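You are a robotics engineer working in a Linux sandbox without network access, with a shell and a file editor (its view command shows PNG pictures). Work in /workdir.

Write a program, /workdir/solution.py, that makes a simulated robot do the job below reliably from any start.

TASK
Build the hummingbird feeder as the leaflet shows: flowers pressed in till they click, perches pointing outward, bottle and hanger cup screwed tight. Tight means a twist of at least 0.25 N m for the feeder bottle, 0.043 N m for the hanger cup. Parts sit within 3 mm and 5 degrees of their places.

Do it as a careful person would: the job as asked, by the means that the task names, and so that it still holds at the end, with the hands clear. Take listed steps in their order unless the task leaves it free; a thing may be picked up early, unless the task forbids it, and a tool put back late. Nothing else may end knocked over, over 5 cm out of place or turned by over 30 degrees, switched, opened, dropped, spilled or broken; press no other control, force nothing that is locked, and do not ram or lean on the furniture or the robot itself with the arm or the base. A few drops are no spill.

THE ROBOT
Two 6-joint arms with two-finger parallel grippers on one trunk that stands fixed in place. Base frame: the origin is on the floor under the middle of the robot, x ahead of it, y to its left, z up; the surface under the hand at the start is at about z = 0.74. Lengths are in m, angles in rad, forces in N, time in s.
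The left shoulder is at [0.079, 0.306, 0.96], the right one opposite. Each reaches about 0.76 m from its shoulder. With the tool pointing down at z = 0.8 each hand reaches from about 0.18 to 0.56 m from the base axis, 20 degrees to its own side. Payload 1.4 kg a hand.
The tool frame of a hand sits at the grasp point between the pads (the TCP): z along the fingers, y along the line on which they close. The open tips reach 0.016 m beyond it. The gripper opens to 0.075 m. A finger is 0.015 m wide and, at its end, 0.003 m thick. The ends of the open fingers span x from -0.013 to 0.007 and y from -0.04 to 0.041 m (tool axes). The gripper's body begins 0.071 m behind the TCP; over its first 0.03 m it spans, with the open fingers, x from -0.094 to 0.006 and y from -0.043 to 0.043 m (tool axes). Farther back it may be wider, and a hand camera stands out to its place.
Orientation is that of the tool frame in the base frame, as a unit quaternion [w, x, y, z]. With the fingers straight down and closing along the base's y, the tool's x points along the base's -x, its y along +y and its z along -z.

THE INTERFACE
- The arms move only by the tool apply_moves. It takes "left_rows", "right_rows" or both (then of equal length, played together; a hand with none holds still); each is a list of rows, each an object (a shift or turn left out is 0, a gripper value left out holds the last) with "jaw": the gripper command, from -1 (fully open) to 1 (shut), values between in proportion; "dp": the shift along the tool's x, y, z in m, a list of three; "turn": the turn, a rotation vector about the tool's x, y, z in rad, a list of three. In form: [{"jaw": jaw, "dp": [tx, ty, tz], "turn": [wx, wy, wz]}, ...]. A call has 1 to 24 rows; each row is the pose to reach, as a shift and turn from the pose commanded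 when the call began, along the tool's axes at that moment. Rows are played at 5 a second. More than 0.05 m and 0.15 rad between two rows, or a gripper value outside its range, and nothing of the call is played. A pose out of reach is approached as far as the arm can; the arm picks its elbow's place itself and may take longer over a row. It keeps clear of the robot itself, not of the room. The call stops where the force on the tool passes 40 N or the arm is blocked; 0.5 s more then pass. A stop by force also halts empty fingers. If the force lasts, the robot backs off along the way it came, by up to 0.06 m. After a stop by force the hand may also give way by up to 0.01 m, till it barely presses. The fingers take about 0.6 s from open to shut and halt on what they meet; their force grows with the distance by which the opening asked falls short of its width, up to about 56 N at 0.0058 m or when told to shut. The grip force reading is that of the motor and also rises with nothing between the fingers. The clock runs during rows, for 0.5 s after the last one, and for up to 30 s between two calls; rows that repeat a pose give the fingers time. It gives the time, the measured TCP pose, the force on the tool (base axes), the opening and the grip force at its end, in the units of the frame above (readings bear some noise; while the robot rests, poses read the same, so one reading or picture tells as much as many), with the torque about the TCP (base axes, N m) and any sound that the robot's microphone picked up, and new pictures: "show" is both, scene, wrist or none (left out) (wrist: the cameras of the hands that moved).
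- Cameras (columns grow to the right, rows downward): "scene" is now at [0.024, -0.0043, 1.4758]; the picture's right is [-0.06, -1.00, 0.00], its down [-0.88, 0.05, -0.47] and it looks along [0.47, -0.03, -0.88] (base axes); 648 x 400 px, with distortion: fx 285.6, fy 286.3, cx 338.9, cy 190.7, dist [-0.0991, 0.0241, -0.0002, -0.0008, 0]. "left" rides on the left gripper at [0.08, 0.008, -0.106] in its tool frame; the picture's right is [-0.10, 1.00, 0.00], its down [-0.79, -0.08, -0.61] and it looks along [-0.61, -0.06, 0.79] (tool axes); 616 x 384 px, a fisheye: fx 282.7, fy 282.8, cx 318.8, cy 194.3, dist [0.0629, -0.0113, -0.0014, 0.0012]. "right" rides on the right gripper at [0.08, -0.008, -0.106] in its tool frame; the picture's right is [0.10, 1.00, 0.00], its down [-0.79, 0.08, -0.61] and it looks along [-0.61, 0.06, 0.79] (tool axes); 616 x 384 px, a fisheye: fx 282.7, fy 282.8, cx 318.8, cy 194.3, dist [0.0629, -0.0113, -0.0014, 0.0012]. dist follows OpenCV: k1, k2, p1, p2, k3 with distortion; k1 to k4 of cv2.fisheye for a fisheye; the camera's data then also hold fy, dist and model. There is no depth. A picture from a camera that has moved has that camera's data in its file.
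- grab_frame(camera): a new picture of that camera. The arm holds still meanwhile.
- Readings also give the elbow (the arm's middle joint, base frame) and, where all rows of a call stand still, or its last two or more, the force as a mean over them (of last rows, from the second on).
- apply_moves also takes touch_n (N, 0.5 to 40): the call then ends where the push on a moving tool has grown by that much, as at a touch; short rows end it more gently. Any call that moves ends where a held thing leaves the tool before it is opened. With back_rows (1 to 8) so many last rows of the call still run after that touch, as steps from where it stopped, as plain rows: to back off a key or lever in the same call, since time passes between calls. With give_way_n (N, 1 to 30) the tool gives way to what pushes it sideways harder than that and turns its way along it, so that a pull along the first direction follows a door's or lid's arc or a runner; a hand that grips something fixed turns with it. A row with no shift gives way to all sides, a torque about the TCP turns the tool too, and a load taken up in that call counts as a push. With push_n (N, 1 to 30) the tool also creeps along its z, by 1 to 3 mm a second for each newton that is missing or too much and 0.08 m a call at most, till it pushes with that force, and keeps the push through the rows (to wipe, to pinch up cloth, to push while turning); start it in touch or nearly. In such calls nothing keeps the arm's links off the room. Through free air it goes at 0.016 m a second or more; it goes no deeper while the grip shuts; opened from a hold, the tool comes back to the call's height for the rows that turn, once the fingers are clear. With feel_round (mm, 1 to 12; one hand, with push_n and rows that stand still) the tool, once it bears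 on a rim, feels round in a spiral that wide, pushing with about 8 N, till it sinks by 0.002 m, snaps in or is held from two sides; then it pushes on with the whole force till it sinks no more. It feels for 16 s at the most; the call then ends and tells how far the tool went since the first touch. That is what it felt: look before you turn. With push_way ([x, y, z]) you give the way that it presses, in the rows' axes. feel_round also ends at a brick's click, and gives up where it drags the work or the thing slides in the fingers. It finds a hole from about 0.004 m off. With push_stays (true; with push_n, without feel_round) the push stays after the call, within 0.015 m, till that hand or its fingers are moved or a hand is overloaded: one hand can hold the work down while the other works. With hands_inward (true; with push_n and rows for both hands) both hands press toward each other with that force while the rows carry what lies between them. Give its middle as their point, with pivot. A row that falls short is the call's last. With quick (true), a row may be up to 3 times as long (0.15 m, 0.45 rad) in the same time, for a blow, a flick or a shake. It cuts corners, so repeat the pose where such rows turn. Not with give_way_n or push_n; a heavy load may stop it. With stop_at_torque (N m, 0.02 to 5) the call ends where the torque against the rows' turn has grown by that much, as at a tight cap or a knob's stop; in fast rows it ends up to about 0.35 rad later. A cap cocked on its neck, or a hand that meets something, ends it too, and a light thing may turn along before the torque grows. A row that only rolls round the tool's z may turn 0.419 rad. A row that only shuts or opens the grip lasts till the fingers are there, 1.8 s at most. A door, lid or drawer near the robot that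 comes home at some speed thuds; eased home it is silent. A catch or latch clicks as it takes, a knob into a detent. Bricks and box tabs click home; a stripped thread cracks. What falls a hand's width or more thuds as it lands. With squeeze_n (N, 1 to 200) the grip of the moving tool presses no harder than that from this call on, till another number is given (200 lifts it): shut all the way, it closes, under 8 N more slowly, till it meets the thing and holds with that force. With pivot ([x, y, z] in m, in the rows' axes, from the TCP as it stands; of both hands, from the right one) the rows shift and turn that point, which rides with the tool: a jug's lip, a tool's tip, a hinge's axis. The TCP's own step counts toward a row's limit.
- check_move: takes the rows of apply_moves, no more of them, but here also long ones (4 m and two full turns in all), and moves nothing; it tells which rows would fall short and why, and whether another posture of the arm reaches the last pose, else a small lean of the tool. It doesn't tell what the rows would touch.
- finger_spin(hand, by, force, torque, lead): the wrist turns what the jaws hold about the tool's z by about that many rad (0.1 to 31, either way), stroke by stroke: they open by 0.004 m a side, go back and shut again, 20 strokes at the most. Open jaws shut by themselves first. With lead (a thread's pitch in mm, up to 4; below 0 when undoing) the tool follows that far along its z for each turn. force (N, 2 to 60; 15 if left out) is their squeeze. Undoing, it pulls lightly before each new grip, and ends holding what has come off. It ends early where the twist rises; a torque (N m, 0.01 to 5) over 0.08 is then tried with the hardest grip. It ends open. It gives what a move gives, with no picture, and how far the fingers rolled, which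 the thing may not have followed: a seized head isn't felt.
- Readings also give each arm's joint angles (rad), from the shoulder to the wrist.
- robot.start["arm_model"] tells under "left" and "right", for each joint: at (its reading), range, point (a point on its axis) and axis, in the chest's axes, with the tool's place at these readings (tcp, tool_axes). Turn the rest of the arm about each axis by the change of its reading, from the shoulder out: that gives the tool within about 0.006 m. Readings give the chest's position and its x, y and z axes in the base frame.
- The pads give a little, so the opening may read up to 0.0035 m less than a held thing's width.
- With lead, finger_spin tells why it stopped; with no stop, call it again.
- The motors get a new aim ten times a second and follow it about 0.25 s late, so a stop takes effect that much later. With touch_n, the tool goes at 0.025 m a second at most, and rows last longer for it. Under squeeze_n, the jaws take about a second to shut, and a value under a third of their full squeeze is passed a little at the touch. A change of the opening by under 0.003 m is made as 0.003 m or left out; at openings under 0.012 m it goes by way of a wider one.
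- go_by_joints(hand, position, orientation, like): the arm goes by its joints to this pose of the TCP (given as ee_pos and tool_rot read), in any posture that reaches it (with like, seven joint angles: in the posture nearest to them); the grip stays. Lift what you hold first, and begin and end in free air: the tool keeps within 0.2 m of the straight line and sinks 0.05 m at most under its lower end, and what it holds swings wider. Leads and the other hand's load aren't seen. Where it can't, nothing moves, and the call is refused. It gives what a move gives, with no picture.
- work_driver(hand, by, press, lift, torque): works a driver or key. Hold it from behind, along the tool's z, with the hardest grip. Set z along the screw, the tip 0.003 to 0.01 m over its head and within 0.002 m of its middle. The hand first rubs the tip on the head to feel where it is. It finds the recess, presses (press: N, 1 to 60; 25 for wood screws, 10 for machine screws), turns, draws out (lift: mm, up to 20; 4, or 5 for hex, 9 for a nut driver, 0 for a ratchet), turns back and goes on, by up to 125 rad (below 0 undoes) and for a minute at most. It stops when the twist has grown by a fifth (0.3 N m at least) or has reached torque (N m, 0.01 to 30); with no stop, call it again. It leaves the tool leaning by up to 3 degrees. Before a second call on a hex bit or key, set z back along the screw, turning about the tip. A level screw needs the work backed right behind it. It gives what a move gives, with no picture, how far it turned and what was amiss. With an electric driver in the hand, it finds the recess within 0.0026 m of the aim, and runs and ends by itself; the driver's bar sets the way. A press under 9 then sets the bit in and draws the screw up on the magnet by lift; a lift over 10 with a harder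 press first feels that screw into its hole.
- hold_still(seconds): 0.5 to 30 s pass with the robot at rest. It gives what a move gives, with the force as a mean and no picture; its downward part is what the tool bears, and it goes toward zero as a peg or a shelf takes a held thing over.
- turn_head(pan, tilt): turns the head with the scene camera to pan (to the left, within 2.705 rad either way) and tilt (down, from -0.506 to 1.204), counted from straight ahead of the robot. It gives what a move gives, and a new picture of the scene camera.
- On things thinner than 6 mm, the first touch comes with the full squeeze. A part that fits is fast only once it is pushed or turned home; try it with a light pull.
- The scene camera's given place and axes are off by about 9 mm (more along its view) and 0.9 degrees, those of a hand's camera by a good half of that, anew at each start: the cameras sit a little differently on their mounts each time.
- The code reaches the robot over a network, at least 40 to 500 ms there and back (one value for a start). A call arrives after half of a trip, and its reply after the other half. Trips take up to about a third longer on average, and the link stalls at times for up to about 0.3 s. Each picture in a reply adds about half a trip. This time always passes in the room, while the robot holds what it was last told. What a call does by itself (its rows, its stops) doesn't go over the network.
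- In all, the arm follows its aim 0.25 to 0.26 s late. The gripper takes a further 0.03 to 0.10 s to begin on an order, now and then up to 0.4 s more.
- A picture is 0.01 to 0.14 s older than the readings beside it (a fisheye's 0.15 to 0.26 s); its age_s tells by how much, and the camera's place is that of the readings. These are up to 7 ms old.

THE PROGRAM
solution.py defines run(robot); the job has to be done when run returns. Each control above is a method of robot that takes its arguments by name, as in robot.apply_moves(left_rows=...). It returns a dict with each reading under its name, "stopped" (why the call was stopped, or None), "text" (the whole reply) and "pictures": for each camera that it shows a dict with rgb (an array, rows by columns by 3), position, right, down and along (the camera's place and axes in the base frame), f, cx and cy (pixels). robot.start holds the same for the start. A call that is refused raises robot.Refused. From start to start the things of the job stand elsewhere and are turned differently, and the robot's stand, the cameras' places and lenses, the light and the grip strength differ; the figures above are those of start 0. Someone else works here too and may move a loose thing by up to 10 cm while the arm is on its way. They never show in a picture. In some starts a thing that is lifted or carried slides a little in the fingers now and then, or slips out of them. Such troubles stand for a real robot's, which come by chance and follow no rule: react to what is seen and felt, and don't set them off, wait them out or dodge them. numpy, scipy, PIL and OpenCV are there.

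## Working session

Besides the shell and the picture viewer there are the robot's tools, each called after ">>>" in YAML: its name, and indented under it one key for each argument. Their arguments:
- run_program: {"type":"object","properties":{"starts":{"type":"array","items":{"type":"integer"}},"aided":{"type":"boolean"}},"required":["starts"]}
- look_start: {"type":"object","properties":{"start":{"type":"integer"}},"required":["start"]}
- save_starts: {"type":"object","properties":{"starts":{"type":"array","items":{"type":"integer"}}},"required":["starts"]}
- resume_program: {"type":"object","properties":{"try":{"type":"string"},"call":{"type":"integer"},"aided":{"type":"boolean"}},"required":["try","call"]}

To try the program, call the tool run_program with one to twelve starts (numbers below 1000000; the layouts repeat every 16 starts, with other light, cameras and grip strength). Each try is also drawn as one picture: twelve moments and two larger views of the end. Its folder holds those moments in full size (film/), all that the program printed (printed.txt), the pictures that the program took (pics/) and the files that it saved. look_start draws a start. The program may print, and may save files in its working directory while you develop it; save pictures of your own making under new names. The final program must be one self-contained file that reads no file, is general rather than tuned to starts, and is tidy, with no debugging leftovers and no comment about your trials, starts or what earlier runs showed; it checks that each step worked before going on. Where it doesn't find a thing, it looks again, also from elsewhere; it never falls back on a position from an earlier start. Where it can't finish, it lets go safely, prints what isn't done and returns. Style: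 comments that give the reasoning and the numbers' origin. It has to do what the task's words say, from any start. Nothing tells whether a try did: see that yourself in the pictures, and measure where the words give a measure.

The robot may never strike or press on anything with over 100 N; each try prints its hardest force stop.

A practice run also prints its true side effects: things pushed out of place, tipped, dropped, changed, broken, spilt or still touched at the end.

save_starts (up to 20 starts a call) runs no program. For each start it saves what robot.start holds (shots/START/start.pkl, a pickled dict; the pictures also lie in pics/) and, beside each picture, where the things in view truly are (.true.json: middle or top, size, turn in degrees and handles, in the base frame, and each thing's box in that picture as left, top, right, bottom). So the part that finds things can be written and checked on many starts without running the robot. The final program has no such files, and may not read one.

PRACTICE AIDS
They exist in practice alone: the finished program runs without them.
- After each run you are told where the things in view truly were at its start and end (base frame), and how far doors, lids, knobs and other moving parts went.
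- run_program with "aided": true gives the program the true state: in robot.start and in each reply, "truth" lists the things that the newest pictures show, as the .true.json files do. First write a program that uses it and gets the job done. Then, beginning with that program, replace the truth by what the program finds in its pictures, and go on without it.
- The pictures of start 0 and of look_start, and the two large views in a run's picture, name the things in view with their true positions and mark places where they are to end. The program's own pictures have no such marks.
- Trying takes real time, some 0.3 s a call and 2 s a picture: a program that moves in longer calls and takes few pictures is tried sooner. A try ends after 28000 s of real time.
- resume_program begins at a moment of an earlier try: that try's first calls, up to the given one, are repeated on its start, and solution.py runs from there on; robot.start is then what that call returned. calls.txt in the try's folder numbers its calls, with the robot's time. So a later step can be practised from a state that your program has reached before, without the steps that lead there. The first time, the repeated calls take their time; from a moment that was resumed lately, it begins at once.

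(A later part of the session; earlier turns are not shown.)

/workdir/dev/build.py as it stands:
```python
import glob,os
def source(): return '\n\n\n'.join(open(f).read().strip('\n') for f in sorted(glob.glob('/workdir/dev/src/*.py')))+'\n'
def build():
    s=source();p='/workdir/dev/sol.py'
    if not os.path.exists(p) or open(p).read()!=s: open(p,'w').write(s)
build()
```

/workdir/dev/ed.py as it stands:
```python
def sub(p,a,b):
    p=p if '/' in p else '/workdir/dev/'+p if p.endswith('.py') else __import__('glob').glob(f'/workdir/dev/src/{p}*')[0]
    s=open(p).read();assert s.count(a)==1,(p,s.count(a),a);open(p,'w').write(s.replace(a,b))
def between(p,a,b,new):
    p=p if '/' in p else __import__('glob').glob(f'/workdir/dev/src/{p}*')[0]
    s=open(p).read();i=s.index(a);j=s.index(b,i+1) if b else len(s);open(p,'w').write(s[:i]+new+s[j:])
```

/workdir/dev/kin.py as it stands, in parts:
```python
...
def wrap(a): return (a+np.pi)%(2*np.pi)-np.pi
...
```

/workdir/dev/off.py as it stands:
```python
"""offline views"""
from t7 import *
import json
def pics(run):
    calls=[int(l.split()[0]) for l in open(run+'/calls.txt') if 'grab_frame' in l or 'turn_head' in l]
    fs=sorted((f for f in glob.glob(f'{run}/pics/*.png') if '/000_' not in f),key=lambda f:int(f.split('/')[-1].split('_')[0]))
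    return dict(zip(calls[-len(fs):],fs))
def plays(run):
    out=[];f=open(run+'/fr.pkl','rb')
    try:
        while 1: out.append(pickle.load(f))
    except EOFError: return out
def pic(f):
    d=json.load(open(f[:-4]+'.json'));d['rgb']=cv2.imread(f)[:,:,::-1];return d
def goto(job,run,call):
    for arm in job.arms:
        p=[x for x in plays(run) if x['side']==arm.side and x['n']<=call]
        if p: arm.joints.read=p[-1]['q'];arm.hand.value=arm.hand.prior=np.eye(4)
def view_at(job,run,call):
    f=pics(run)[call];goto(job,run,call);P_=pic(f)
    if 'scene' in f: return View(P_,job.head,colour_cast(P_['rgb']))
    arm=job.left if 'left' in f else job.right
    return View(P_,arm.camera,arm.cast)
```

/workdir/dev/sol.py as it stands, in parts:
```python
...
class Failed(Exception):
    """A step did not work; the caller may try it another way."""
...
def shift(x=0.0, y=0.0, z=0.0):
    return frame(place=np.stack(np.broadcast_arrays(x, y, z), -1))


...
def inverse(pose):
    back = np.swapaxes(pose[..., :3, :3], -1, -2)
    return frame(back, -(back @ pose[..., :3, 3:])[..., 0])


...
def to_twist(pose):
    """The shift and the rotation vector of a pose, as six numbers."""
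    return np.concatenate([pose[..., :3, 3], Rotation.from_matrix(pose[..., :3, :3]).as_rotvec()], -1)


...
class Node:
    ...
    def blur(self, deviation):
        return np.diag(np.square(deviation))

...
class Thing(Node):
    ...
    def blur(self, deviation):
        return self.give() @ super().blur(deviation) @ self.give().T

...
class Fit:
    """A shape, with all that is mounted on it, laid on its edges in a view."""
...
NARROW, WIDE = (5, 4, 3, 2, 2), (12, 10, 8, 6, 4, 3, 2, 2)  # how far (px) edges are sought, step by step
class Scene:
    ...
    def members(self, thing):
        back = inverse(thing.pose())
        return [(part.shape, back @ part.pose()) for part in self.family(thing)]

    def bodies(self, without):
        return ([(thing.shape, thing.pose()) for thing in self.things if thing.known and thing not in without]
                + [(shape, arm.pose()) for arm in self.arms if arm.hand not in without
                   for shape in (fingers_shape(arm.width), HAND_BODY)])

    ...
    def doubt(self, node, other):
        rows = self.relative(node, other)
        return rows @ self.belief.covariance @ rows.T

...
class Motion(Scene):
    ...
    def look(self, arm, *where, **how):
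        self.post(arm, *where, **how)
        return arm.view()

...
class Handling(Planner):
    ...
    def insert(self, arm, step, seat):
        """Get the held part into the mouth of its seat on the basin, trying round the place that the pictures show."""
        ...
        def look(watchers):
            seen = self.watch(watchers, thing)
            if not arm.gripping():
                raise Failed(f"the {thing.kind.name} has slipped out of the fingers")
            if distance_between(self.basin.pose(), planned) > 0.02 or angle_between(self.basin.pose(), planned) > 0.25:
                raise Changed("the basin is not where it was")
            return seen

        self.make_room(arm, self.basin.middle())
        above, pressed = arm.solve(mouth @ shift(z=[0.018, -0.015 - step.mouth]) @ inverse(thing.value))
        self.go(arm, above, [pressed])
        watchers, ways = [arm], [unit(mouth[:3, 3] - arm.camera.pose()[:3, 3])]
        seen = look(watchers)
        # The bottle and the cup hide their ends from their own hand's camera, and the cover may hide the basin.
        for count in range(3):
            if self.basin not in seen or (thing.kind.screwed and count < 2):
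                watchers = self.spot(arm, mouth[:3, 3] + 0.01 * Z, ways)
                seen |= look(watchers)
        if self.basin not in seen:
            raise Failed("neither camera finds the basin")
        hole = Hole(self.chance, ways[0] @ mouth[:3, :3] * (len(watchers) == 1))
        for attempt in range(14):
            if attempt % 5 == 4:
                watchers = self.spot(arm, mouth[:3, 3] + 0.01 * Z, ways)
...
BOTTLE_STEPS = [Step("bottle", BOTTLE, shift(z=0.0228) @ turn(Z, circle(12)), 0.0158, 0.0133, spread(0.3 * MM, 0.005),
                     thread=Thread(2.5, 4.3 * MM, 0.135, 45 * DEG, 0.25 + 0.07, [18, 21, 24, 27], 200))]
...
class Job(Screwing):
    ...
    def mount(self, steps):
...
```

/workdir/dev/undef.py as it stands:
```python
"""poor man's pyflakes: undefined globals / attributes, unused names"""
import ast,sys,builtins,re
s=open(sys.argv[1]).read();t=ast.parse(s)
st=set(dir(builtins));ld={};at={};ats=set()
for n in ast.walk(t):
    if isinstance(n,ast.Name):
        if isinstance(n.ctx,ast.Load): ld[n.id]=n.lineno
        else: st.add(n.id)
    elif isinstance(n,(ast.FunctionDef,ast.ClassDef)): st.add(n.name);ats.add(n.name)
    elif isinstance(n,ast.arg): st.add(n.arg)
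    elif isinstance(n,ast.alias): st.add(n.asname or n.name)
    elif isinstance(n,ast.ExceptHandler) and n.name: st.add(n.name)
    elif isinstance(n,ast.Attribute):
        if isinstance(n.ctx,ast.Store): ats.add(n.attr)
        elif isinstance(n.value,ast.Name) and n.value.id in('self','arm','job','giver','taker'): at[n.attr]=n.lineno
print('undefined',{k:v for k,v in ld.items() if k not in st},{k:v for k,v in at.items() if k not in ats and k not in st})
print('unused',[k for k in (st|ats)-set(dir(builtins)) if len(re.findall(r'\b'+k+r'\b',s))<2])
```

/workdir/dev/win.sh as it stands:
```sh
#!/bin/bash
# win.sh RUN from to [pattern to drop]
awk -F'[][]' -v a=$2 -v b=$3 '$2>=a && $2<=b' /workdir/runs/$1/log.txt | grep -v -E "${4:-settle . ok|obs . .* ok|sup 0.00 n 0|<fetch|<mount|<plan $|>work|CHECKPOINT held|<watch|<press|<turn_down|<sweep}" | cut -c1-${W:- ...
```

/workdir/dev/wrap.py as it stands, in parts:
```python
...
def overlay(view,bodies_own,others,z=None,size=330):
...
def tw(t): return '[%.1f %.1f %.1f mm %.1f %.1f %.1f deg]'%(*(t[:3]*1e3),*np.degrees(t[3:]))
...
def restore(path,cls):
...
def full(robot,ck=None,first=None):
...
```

```bash
cd /workdir/dev; W=190 sh win.sh 055_start127 529 800 'settle . ok|obs . basin|sup 0.00 n 0|<fetch|<mount|<plan $|>work|CHECKPOINT held|<sweep' | sed -E 's/(sup( [0-9.]+){3})( [0-9.]+){6,}/\1 .../' | head -120
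```

```text
[529] >hand_over right k605 w55 at [  0.   -0.  112.8] z [-0.  0. -1.] at (409.8 -105.4 87.8 | yaw 104.4 tilt 140.3)
[532] obs R bottle NO sup 0.25 0.35 0.37 ...
[537] obs L bottle NO sup 0.12 0.14 0.09 ...
[540] obs L bottle ok sup 0.21 0.25 0.21 ...
[546] obs L bottle NO sup 0.12 0.14 0.09 ...
[556] obs L bottle NO sup 0.12 0.16 0.20 ...
[556] <hand_over width 54.4 grip off [-0.9 2.9 -0.7 mm -0.5 -0.1 0.0 deg]
[556] >insert left seat [ 0.   0.  22.8] basin (378.0 48.5 -0.1 | yaw -29.3 tilt 0.1)
[563] obs L bottle NO sup 0.11 0.15 0.21 ...
[563] <watch 1/1 in base (1.7 2.4 53.9 | yaw 119.7 tilt 0.4) sd [9.1 9.1 1.1 mm 4.6 4.6 0.2 deg] F -1.9
[568] obs L bottle NO sup 0.11 0.12 0.25 ...
[568] obs R bottle ok sup 0.42 0.41 n 80 rel [-5.7 -1.1 0.2 mm -0.5 2.8 -0.0 deg] own 5.8 0.1s
[568] <watch 2/2 in base (5.3 -1.8 53.9 | yaw 119.8 tilt 2.8) sd [5.2 1.3 0.8 mm 0.8 2.7 0.1 deg] F -1.9
[572] obs L bottle NO sup 0.07 0.14 0.24 ...
[572] obs R bottle ok sup 0.40 0.41 n 83 rel [-1.6 -0.2 0.2 mm -0.0 0.6 -0.0 deg] own 1.6 0.1s
[572] <watch 2/2 in base (5.9 -2.8 54.0 | yaw 119.8 tilt 3.4) sd [4.1 0.9 0.6 mm 0.6 2.1 0.1 deg] F -1.9
[576] obs L bottle NO sup 0.04 0.12 0.24 ...
[576] obs R bottle ok sup 0.42 0.44 n 106 rel [0.7 0.3 -0.0 mm 0.2 -0.4 -0.0 deg] own 0.8 0.1s
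[576] <watch 2/2 in base (-0.1 -1.2 45.3 | yaw 119.9 tilt 0.1) sd [3.4 0.8 0.5 mm 0.5 1.8 0.1 deg] F -1.6
[579] settle l NO 3 [1.0 -0.7 -3.7 mm -0.0 0.0 0.1 deg] -> [0.8 -0.7 -3.3 mm -0.1 0.1 0.1 deg]
[580] >take_aim left lag [ -5.  31.  30. -39.   9.   0.] F [ 1.5 -1.5  8.1]
[582] <press [-0. -0. -4.] z 157.4 F [-1.7, -0.7, 1.0] w 54.4
[582] <plunge aim [ 0.   0.  22.8] at [-1.3  0.9 22.2] mouth 15.8 F [-1.7 -0.7  1. ]
[584] obs L bottle NO sup 0.04 0.12 0.22 ...
[584] obs R bottle ok sup 0.40 0.39 n 105 rel [-0.0 0.2 -0.0 mm 0.1 -0.0 -0.0 deg] own 0.2 0.1s
[584] <watch 2/2 in base (-0.2 -0.0 45.9 | yaw 120.2 tilt 0.4) sd [3.0 0.7 0.5 mm 0.5 1.6 0.2 deg] F 1.0
[586] <load -2.4
[590] obs L bottle NO sup 0.04 0.12 0.26 ...
[590] obs R bottle ok sup 0.44 0.44 n 110 rel [0.3 0.1 -0.1 mm 0.1 -0.2 -0.0 deg] own 0.3 0.1s
[590] <watch 2/2 in base (-0.4 -1.3 45.6 | yaw 119.7 tilt 0.3) sd [2.7 0.6 0.4 mm 0.4 1.5 0.1 deg] F -1.3
[593] settle l NO 3 [1.5 -1.8 -3.9 mm -0.2 -0.2 0.3 deg] -> [1.4 -0.9 -3.7 mm -0.1 -0.2 0.2 deg]
[594] >take_aim left lag [ -5.  29.  34. -43.  12.   5.] F [0.4 0.  7.6]
[596] <press [-0. -0. -4.] z 157.0 F [0.6, -0.4, 2.1] w 54.4
[596] <plunge aim [ 0.5  0.8 22.8] at [-1.7  1.6 22.7] mouth 15.8 F [ 0.6 -0.4  2.1]
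[598] obs L bottle NO sup 0.04 0.13 0.25 ...
[598] obs R bottle ok sup 0.39 0.40 n 110 rel [0.1 0.1 -0.0 mm 0.1 -0.1 -0.0 deg] own 0.1 0.1s
[598] <watch 2/2 in base (-0.3 -0.2 45.7 | yaw 120.1 tilt 0.3) sd [2.5 0.6 0.4 mm 0.4 1.4 0.2 deg] F 2.1
[600] <load -1.8
[604] obs L bottle NO sup 0.06 0.14 0.24 ...
[604] obs R bottle ok sup 0.44 0.45 n 112 rel [0.2 0.0 -0.0 mm 0.0 -0.1 -0.0 deg] own 0.2 0.1s
[604] <watch 2/2 in base (-0.2 -1.0 45.3 | yaw 119.7 tilt 0.3) sd [2.3 0.5 0.4 mm 0.4 1.3 0.1 deg] F 0.9
[607] settle l NO 3 [1.7 -1.7 -3.7 mm -0.1 -0.3 0.3 deg] -> [1.3 -1.6 -3.5 mm -0.2 -0.3 0.1 deg]
[608] >take_aim left lag [ -0.  26.  38. -47.  12.   5.] F [ 0.3 -0.5  6.5]
[610] <press [-0. -0. -4.] z 156.3 F [0.9, -1.0, 3.5] w 54.4
[610] <plunge aim [ 0.5  1.2 22.8] at [-1.5  1.9 22.4] mouth 15.8 F [ 0.9 -1.   3.5]
[612] obs L bottle NO sup 0.04 0.14 0.23 ...
[612] obs R bottle ok sup 0.40 0.41 n 112 rel [0.1 0.0 -0.0 mm 0.0 -0.1 -0.0 deg] own 0.1 0.1s
[612] <watch 2/2 in base (-0.1 -0.9 45.0 | yaw 119.8 tilt 0.3) sd [2.2 0.5 0.4 mm 0.3 1.2 0.1 deg] F 3.5
[614] <load 1.3
[618] obs L bottle NO sup 0.06 0.13 0.23 ...
[618] obs R bottle ok sup 0.36 0.35 n 113 rel [0.1 0.0 -0.0 mm 0.0 -0.1 -0.0 deg] own 0.1 0.1s
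[618] <watch 2/2 in base (0.5 0.7 45.7 | yaw 120.5 tilt 0.2) sd [2.1 0.5 0.4 mm 0.3 1.2 0.2 deg] F -0.8
[621] settle l NO 3 [0.5 -0.3 -4.1 mm -0.2 -0.0 -0.5 deg] -> [0.7 -0.1 -3.9 mm -0.2 -0.1 -0.2 deg]
[622] >take_aim left lag [  4.  38.  20. -32.  12.  -7.] F [ 1.5 -0.8  7.7]
[624] <press [-0. -0. -4.] z 156.3 F [-1.8, 0.3, 1.7] w 54.4
[624] <plunge aim [ 0.5  1.2 22.8] at [-0.5  1.  22.7] mouth 15.8 F [-1.8  0.3  1.7]
[626] obs L bottle NO sup 0.06 0.14 0.23 ...
[626] obs R bottle ok sup 0.37 0.38 n 114 rel [0.1 0.0 -0.0 mm 0.0 -0.1 0.0 deg] own 0.1 0.1s
[626] <watch 2/2 in base (0.4 -0.7 45.2 | yaw 119.7 tilt 0.8) sd [2.0 0.5 0.4 mm 0.3 1.1 0.1 deg] F 1.7
[628] <load 1.2
[632] obs L bottle NO sup 0.05 0.14 0.24 ...
[632] obs R bottle ok sup 0.40 0.40 n 91 rel [-0.2 -0.1 0.1 mm 0.0 -0.1 0.0 deg] own 0.2 0.1s
[632] <watch 2/2 in base (0.7 -0.9 45.4 | yaw 119.8 tilt 0.7) sd [1.8 0.4 0.3 mm 0.3 1.0 0.1 deg] F -1.8
[636] obs L bottle NO sup 0.06 0.13 0.20 ...
[636] obs R bottle ok sup 0.42 0.44 n 93 rel [-0.2 -0.1 0.0 mm -0.0 0.1 0.0 deg] own 0.2 0.1s
[636] <watch 2/2 in base (1.2 -0.8 45.4 | yaw 119.8 tilt 0.4) sd [1.7 0.4 0.3 mm 0.3 1.0 0.1 deg] F -1.4
[639] settle l NO 3 [2.2 -0.7 -3.8 mm -0.0 -0.4 0.2 deg] -> [2.0 -0.3 -3.4 mm -0.1 -0.3 0.1 deg]
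[640] >take_aim left lag [  1.  29.  33. -38.  14.   5.] F [ 0.5 -0.2  7.6]
[642] <press [-0. -0. -4.] z 156.0 F [-0.4, -0.1, 1.6] w 54.4
[642] <plunge aim [ 0.7  1.4 22.8] at [-2.1  0.4 22.6] mouth 15.8 F [-0.4 -0.1  1.6]
[644] obs L bottle NO sup 0.06 0.15 0.29 ...
[644] obs R bottle ok sup 0.48 0.49 n 94 rel [0.1 0.0 -0.0 mm -0.1 0.1 -0.0 deg] own 0.1 0.1s
[644] <watch 2/2 in base (2.6 -0.3 45.5 | yaw 120.0 tilt 0.5) sd [1.6 0.4 0.3 mm 0.3 0.9 0.2 deg] F 1.6
[646] <load -1.1
[650] obs L bottle NO sup 0.06 0.12 0.24 ...
[650] obs R bottle ok sup 0.40 0.40 n 91 rel [0.0 0.0 -0.0 mm -0.0 0.0 0.0 deg] own 0.0 0.1s
[650] <watch 2/2 in base (3.2 -0.1 46.0 | yaw 120.0 tilt 0.7) sd [1.5 0.4 0.4 mm 0.3 0.9 0.3 deg] F 0.1
[653] settle l NO 3 [3.4 1.9 -4.3 mm 0.3 -0.6 -0.0 deg] -> [3.6 1.7 -3.8 mm 0.2 -0.7 0.1 deg]
[654] >take_aim left lag [  2.  31.  30. -30.  15.   3.] F [ 1.1 -0.3  8. ]
[656] <press [-0. -0. -4.] z 156.4 F [0.4, -0.1, 2.1] w 54.4
[656] <plunge aim [-0.2  1.9 22.8] at [-4.1 -1.  22.7] mouth 15.8 F [ 0.4 -0.1  2.1]
[658] obs L bottle NO sup 0.07 0.11 0.25 ...
[658] obs R bottle ok sup 0.39 0.39 n 87 rel [0.0 -0.0 -0.0 mm -0.0 -0.0 -0.0 deg] own 0.0 0.1s
[658] <watch 2/2 in base (1.3 -1.5 45.2 | yaw 119.9 tilt 1.0) sd [1.4 0.3 0.3 mm 0.2 0.9 0.1 deg] F 2.1
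[660] <load 1.2
[664] obs L bottle NO sup 0.08 0.12 0.25 ...
[664] obs R bottle ok sup 0.40 0.40 n 91 rel [-0.0 -0.1 -0.0 mm -0.0 0.0 -0.0 deg] own 0.1 0.1s
[664] <watch 2/2 in base (1.2 -1.5 45.3 | yaw 120.0 tilt 0.7) sd [1.4 0.3 0.3 mm 0.2 0.8 0.1 deg] F -2.3
[667] settle l NO 3 [3.7 -0.5 -3.7 mm 0.0 -0.7 0.0 deg] -> [4.1 -0.2 -3.7 mm 0.0 -0.8 0.0 deg]
[668] >take_aim left lag [  1.  30.  32. -34.  19.   1.] F [ 0.7 -1.5  6. ]
[670] <press [-0. -0. -4.] z 156.1 F [0.5, -0.4, 1.7] w 54.4
[670] <plunge aim [-0.2  1.9 22.8] at [-4.2  0.  22.4] mouth 15.8 F [ 0.5 -0.4  1.7]
[672] obs L bottle NO sup 0.06 0.13 0.18 ...
[672] obs R bottle ok sup 0.40 0.39 n 90 rel [0.1 -0.0 -0.0 mm -0.0 -0.0 -0.0 deg] own 0.1 0.1s
[672] <watch 2/2 in base (1.3 -1.6 45.2 | yaw 119.9 tilt 0.9) sd [1.3 0.3 0.3 mm 0.2 0.8 0.1 deg] F 1.7
[674] <load 1.7
[678] obs L bottle NO sup 0.07 0.14 0.25 ...
[678] obs R bottle ok sup 0.35 0.35 n 91 rel [0.0 -0.0 -0.0 mm -0.0 -0.0 -0.0 deg] own 0.0 0.1s
[678] <watch 2/2 in base (1.5 -1.7 45.4 | yaw 120.0 tilt 0.7) sd [1.3 0.3 0.3 mm 0.2 0.8 0.1 deg] F -1.6
[681] settle l NO 3 [4.0 -0.3 -3.7 mm 0.1 -0.7 0.0 deg] -> [4.1 -0.3 -3.6 mm -0.0 -0.8 0.2 deg]
[682] >take_aim left lag [ -0.  28.  34. -35.  19.   1.] F [ 1.1 -0.6  7.2]
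[684] <press [-0. -0. -4.] z 156.5 F [-0.1, -0.8, 2.4] w 54.4
[684] <plunge aim [-0.2  1.9 22.8] at [-4.5 -0.2 22.7] mouth 15.8 F [-0.1 -0.8  2.4]
[686] obs L bottle NO sup 0.05 0.11 0.22 ...
[686] obs R bottle ok sup 0.38 0.37 n 92 rel [-0.0 -0.0 -0.0 mm -0.0 0.0 -0.0 deg] own 0.0 0.1s
[686] <watch 2/2 in base (1.8 -1.9 45.3 | yaw 120.2 tilt 0.8) sd [1.3 0.3 0.3 mm 0.2 0.8 0.1 deg] F 2.4
[688] <load -0.2
[692] obs L bottle NO sup 0.08 0.13 0.22 ...
[692] obs R bottle ok sup 0.36 0.36 n 91 rel [0.0 -0.0 -0.0 mm -0.0 -0.0 -0.0 deg] own 0.0 0.1s
[692] <watch 2/2 in base (1.8 -1.9 45.2 | yaw 120.1 tilt 0.8) sd [1.2 0.3 0.3 mm 0.2 0.8 0.1 deg] F 0.6
[695] settle l NO 3 [4.3 -0.1 -3.5 mm 0.2 -0.8 -0.1 deg] -> [4.1 -0.1 -3.3 mm 0.0 -0.6 -0.1 deg]
[696] >take_aim left lag [ -4.  32.  26. -29.  20.  -2.] F [ 0.6 -1.   6.4]
[698] <press [-0. -0. -4.] z 155.9 F [-2.6, -0.7, 0.9] w 54.4
[698] <plunge aim [-0.2  1.9 22.8] at [-4.2  0.5 22.1] mouth 15.8 F [-2.6 -0.7  0.9]
[700] obs L bottle NO sup 0.05 0.14 0.22 ...
[700] obs R bottle ok sup 0.38 0.38 n 86 rel [0.1 -0.0 -0.0 mm -0.0 -0.0 -0.0 deg] own 0.1 0.1s
[700] <watch 2/2 in base (1.7 -1.8 45.0 | yaw 119.8 tilt 1.0) sd [1.2 0.3 0.3 mm 0.2 0.7 0.1 deg] F 0.9
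[702] <load 2.9
[706] CHECKPOINT screw bottle t=1431 cpu=140
[706] >screw left basin (375.1 47.0 -0.8 | yaw -29.1 tilt 0.1)
```

View /workdir/runs/055_start127/film.png

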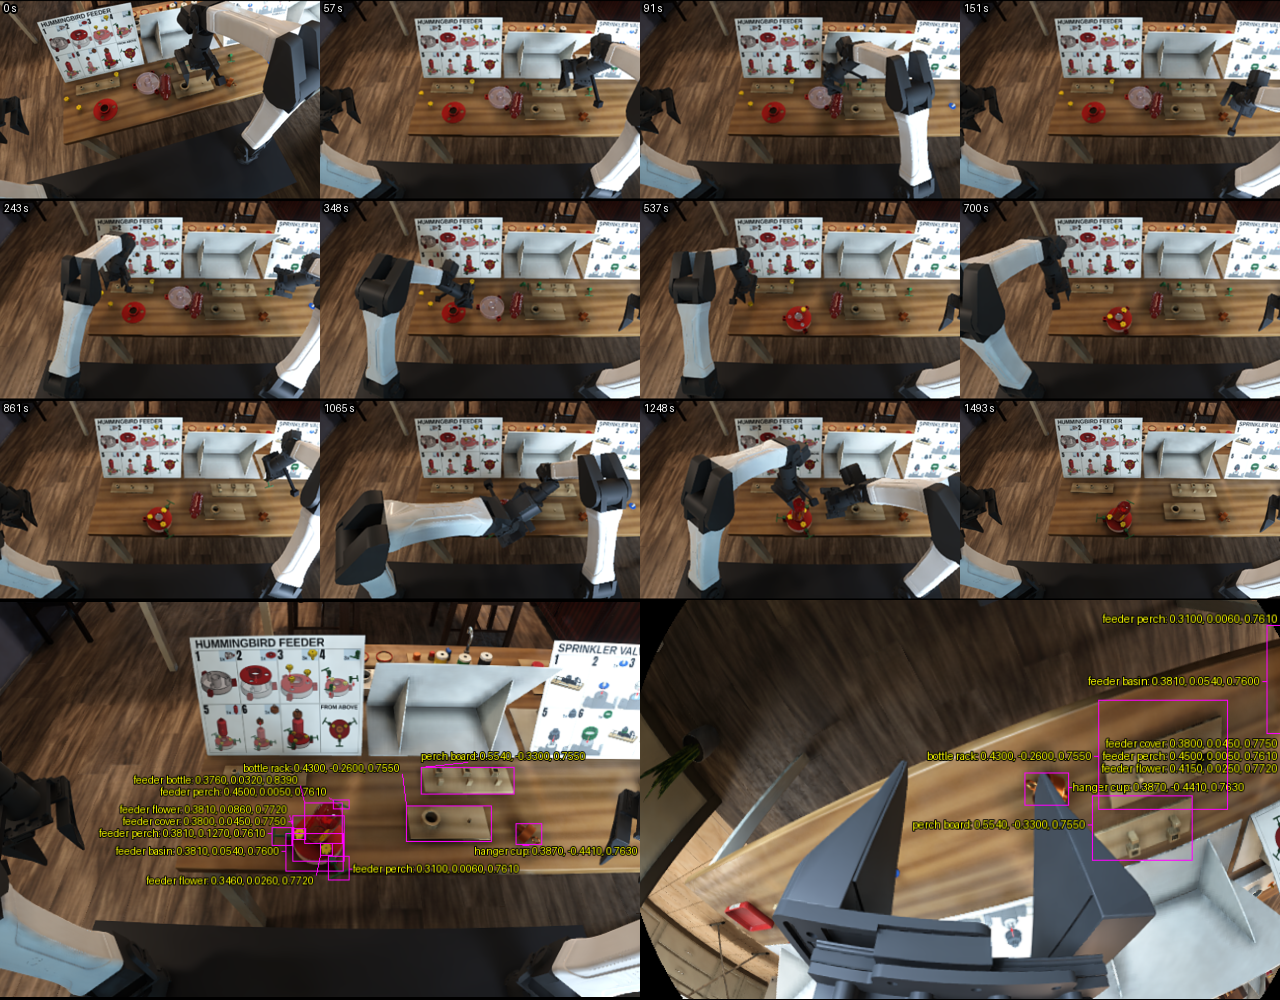

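```bash
cd /workdir/runs; for f in 04[6-9]*/log.txt 05[0-4]*/log.txt; do awk -v f=${f%/*} '/<plunge/{p=$0} /<load/{l=$NF; n=$1; getline; s=(($0 ~ /CHECKPOINT screw/)?"CAUGHT":""); match(p,/at \[[^]]*\] mouth [0-9.]*/); if (f!="054_start127" && f!="048_start98") print f,n,l,substr(p,RSTART,RLENGTH),s}' $f; done | tail -70; cd /workdir/tmp/m; cat > ../tw4.py <<'E'
import sys; sys.path.insert(0,'/workdir/dev')
from off import *
import wrap
run='/workdir/runs/054_start127'
job=restore(run+'/ck/775.pkl',Job)
b=job.bottle;arm=job.left
ps_=pics(run)
ims=[]
for c in (555,562):
    v=view_at(job,run,c)
    grip=b.kind.grips.poses[arm.grip]
    pose=arm.pose()@inverse(grip)@b.kind.twins[0]
    others=job.bodies([b])
    ims.append(wrap.overlay(v,[(b.shape,pose)],others,size=500))
    prior=job.doubt(b,v.camera)+b.blur(b.slack)
    best=max((Fit(v,job.members(b),others,pose@shift(x,y,z),prior,WIDE) for x in (0,.003,-.003) for y in (0,.003,-.003) for z in (0,.004,-.004,.008,-.008)),key=lambda f:f.support)
    print(best.support,best.count,wrap.tw(to_twist(inverse(pose)@best.pose)))
    ims.append(wrap.overlay(v,[(b.shape,best.pose)],others,size=500))
cv2.imwrite('/workdir/tmp/a.png',np.vstack([np.hstack(ims[:2]),np.hstack(ims[2:])]))
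E
OMP_NUM_THREADS=1 python3 ../tw4.py
```

```text
046_start64 [551] 2.1 at [-10.8  -9.7  14.1] mouth 15.8 
046_start69 [655] 2.2 at [ 2.1 -2.9 16.8] mouth 15.8 
046_start73 [572] 1.9 at [ 0.1 -1.8 19. ] mouth 15.8 
046_start73 [581] 1.8 at [ 0.9 -0.5 19. ] mouth 15.8 
046_start73 [590] 3.2 at [ 0.7 -0.7 19.2] mouth 15.8 CAUGHT
046_start74 [1113] 2.3 at [-0.6  5.6 19. ] mouth 15.8 
046_start74 [1126] 2.5 at [-0.7  1.6 19.3] mouth 15.8 
046_start74 [1138] 2.3 at [-0.6  4.  19.3] mouth 15.8 
046_start74 [1150] 1.7 at [-0.8  3.6 19.2] mouth 15.8 
046_start75 [568] 2.2 at [-0.2  1.  18. ] mouth 15.8 
046_start75 [580] 1.5 at [ 3.   0.7 15.5] mouth 15.8 
046_start75 [592] 3.1 at [-1.8 -0.6 14.9] mouth 15.8 CAUGHT
047_start76 [1048] 2.3 at [ 0.8  2.2 12.6] mouth 15.8 
047_start76 [1060] 2.7 at [ 0.3  0.8 14.5] mouth 15.8 
047_start76 [1072] 2.1 at [ 2.2  2.3 15.7] mouth 15.8 
047_start76 [1081] 2.4 at [ 1.   1.8 14.5] mouth 15.8 
047_start76 [1090] 2.7 at [ 0.3  1.3 15. ] mouth 15.8 
047_start76 [1100] 1.7 at [-0.2  0.4 15. ] mouth 15.8 
047_start76 [1110] 3.0 at [-0.3  1.7 15.1] mouth 15.8 CAUGHT
047_start81 [603] 1.9 at [-0.   0.5 15.4] mouth 15.8 
048_start91 [508] 2.2 at [-1.1  0.1 15. ] mouth 15.8 
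048_start91 [518] 2.3 at [-1.9 -1.9 15.9] mouth 15.8 
048_start91 [530] 2.4 at [-1.2 -0.3 16. ] mouth 15.8 
048_start91 [540] 2.2 at [-1.7  0.1 15.9] mouth 15.8 
048_start91 [554] 2.1 at [-1.  -0.4 15.7] mouth 15.8 
049_start103 [575] 2.5 at [-1.1 -0.5 16.2] mouth 15.8 
049_start105 [480] 3.2 at [ 1.4 -0.8 15.5] mouth 15.8 CAUGHT
049_start109 [528] 2.1 at [-0.5  1.5 15.6] mouth 15.8 
049_start109 [538] 1.5 at [-0.4  0.6 14.8] mouth 15.8 
050_start101 [621] 2.1 at [-1.8 -0.4 15.8] mouth 15.8 
053_start113 [557] 1.7 at [ 0.8  2.2 15.4] mouth 15.8 
053_start113 [567] 2.5 at [ 0.2  1.5 15.9] mouth 15.8 
053_start115 [604] 2.5 at [-0.8 -0.2 14.7] mouth 15.8 
053_start116 [697] 1.6 at [ 1.4 -2.  15.3] mouth 15.8 
053_start120 [686] 4.1 at [ 0.4 -2.2 11.8] mouth 15.8 CAUGHT
053_start123 [666] 2.0 at [ 0.4  0.3 16. ] mouth 15.8 
054_start129 [552] 1.8 at [-0.5  1.7 16.3] mouth 15.8 
0.3418112885290721 [ 72.191 207.2  ] [-5.9 -4.8 10.8 mm 0.1 2.5 -0.0 deg]
0.4242731524094116 [ 82.224 189.8  ] [-5.1 -3.8 12.0 mm -0.4 2.4 -0.0 deg]
```

View /workdir/tmp/a.png

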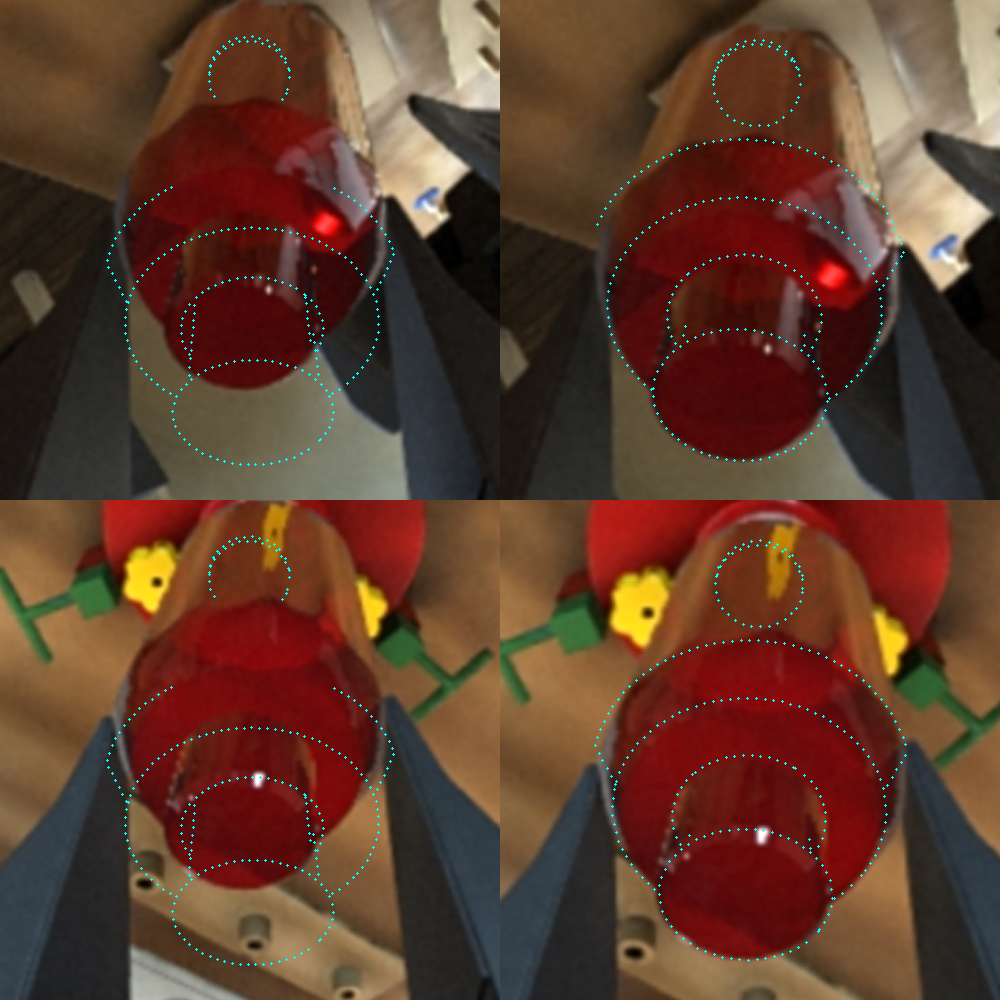

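```bash
cd /workdir/tmp/m; cat > ../tw5.py <<'E'
import glob,re,sys
for f in sorted(glob.glob('/workdir/runs/0[45]*_start*/log.txt')):
    run=f.split('/')[-2]
    if int(run[:3])<46: continue
    side=None;out=[]
    for l in open(f):
        m=re.match(r'\[(\d+)\] >insert (\w+) seat \[ *(\S+) +(\S+) +(\S+?)\]',l)
        if m and abs(float(m[3]))<1 and abs(float(m[4]))<1 and float(m[5]) in (22.8,158.8):
            side=m[2][0].upper();name='bottle' if float(m[5])<30 else 'cup';seq=[]
        m=re.match(r'\[(\d+)\] obs (\w) (\w+) (ok|NO) sup ([\d. ]+) n (\d+)',l)
        if side and m and m[2]==side and m[3]==name:
            seq.append(('' if m[4]=='ok' else 'NO')+'%.2f'%max(map(float,m[5].split())))
        if side and ('<plunge' in l or 'FAILED' in l):
            if any('NO' in s for s in seq) or min(float(s) for s in seq or ['1'])<.5: out.append(name+' '+' '.join(seq))
            side=None
    if out: print(run,out)
E
python3 ../tw5.py; cd /workdir/runs; for r in "046_start73 590" "046_start75 592" "047_start76 1110" "049_start105 480"; do set -- $r; echo == $1; W=120 sh /workdir/dev/win.sh $1 $2 $(($2+130)) | grep -E "turn_down|screw|FAILED|<press" | awk 'NR<=4 || NR%8==0 || /screw|FAILED/' | head -14; done
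```

```text
048_start98 ['bottle NO0.31 NO0.32 NO0.33 NO0.30']
049_start104 ['bottle NO0.17 NO0.17']
054_start127 ['bottle NO0.31 NO0.30 NO0.30 NO0.27']
055_start127 ['bottle NO0.36 NO0.37 NO0.38 NO0.34']
== 046_start73
[591] CHECKPOINT screw bottle t=1033 cpu=94
[591] >screw right basin (344.4 -91.4 1.2 | yaw 103.0 tilt 0.2)
[686] <screw True turned 1024
== 046_start75
[596] CHECKPOINT screw bottle t=1081 cpu=107
[596] >screw left basin (379.3 54.4 -0.3 | yaw 95.3 tilt 0.2)
[687] <screw True turned 1022
== 047_start76
[1114] CHECKPOINT screw bottle t=1801 cpu=201
[1114] >screw left basin (436.8 126.9 2.9 | yaw -62.4 tilt 0.2)
[1207] <screw True turned 922
[1228] FAILED the hanger cup is not where it was
== 049_start105
[484] CHECKPOINT screw bottle t=1015 cpu=102
[484] >screw right basin (363.1 -109.3 -0.0 | yaw -66.6 tilt 0.0)
[586] <screw True turned 971
```

```bash
cd /workdir/dev; python3 - <<'E'
import sys; sys.path.insert(0,'/workdir/dev')
from ed import *
sub('85','''        seen = look(watchers)
        # The bottle and''','''        seen = look(watchers)
        if thing.kind.screwed and thing not in seen:  # held the right way round, its top is plain to see
            raise Failed(f"the {thing.kind.name} is not held as it should be")
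        # The bottle and''')
E
python3 build.py; python3 undef.py sol.py; awk 'length>120' sol.py; cd /workdir; cat > solution.py <<'E'
import sys; sys.path.insert(0,'/workdir/dev')
from wrap import *
def first(job):
    n=[0];Job_fetch=Job.fetch
    Job.fetch=lambda s,steps:(n.__setitem__(0,n[0]+1) or (s.right if n[0]==1 else Job_fetch(s,steps)))
    try: job.mount(BOTTLE_STEPS)
    except Failed as e: print('first',e)
def run(robot): full(robot,'/workdir/runs/054_start127/ck/529.pkl',first)
E
```

```text
undefined {} {}
unused []
```

>>> resume_program:
  try: "054_start127"
  call: 529

```text
start 127: the program ran to its end; ended at 2153 s after 539 calls; force stops 0; side effects: none; picture: runs/056_start127/film.png
truly, at the start (base frame, m): feeder basin middle [0.502, -0.044, 0.76], turned 178.0 degrees; feeder cover middle [0.424, 0.169, 0.749], turned 5.0 degrees; feeder perch middle [0.558, -0.255, 0.765], turned 180.0 degrees; feeder perch middle [0.542, -0.517, 0.747], turned 173.0 degrees; feeder perch middle [0.578, -0.182, 0.747], turned -97.0 degrees; feeder flower middle [0.52, 0.343, 0.752], turned -121.0 degrees; feeder flower middle [0.589, 0.089, 0.76], turned -105.0 degrees; feeder flower middle [0.458, 0.284, 0.752], turned 152.0 degrees; feeder bottle middle [0.457, -0.128, 0.767], turned 76.0 degrees; hanger cup middle [0.387, -0.441, 0.763], turned -137.0 degrees; bottle rack middle [0.43, -0.26, 0.755], turned -90.0 degrees; perch board middle [0.555, -0.33, 0.755], turned -90.0 degrees; flower board middle [0.563, 0.193, 0.752], turned -91.0 degrees; water filter leaflet middle [0.731, -0.29, 0.873], turned 90.0 degrees
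truly, at the end (base frame, m): feeder basin middle [0.384, 0.03, 0.76], turned 135.0 degrees; feeder cover middle [0.379, 0.024, 0.775], turned -105.0 degrees; feeder perch middle [0.299, 0.045, 0.761], turned 165.0 degrees; feeder perch middle [0.434, 0.082, 0.761], turned 47.0 degrees; feeder perch middle [0.4, -0.054, 0.761], turned -75.0 degrees; feeder flower middle [0.388, -0.014, 0.772], turned -164.0 degrees; feeder flower middle [0.339, 0.034, 0.772], turned -178.0 degrees; feeder flower middle [0.406, 0.053, 0.772], turned 15.0 degrees; feeder bottle middle [0.378, 0.024, 0.837], turned 51.0 degrees; hanger cup middle [0.378, 0.024, 0.929], turned -48.0 degrees; bottle rack middle [0.43, -0.26, 0.755], turned -90.0 degrees; new diaphragm middle [0.46, -0.73, 0.749], turned -90.0 degrees; perch board middle [0.554, -0.33, 0.755], turned -89.0 degrees
first the bottle is not held as it should be
undone [] real 1651 cpu 94
```

```bash
cd /workdir/dev; rm -rf /workdir/tmp/src_057; cp -r src /workdir/tmp/src_057; python3 build.py; cp sol.py /workdir/solution.py; cd /workdir; python3 -c "
import ast;s=open('solution.py').read();ast.parse(s);print(len(s.splitlines()))"; grep -n -E "open\(|import |pickle|print\(|truth" solution.py
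```

```text
2761
12:from collections import namedtuple
13:from contextlib import suppress
14:from itertools import islice
16:import cv2
17:import numpy as np
18:from scipy import fft, ndimage
19:from scipy.spatial import Delaunay, cKDTree
20:from scipy.spatial.transform import Rotation
2722:                print(f"Trying again: {mishap}.")
2750:                print(f"Trying again: {mishap}.")
2758:        print(f"Giving up: {mishap}.")
2761:    print("Not done: " + ", ".join(undone) + "." if undone else "The feeder is built.")
```

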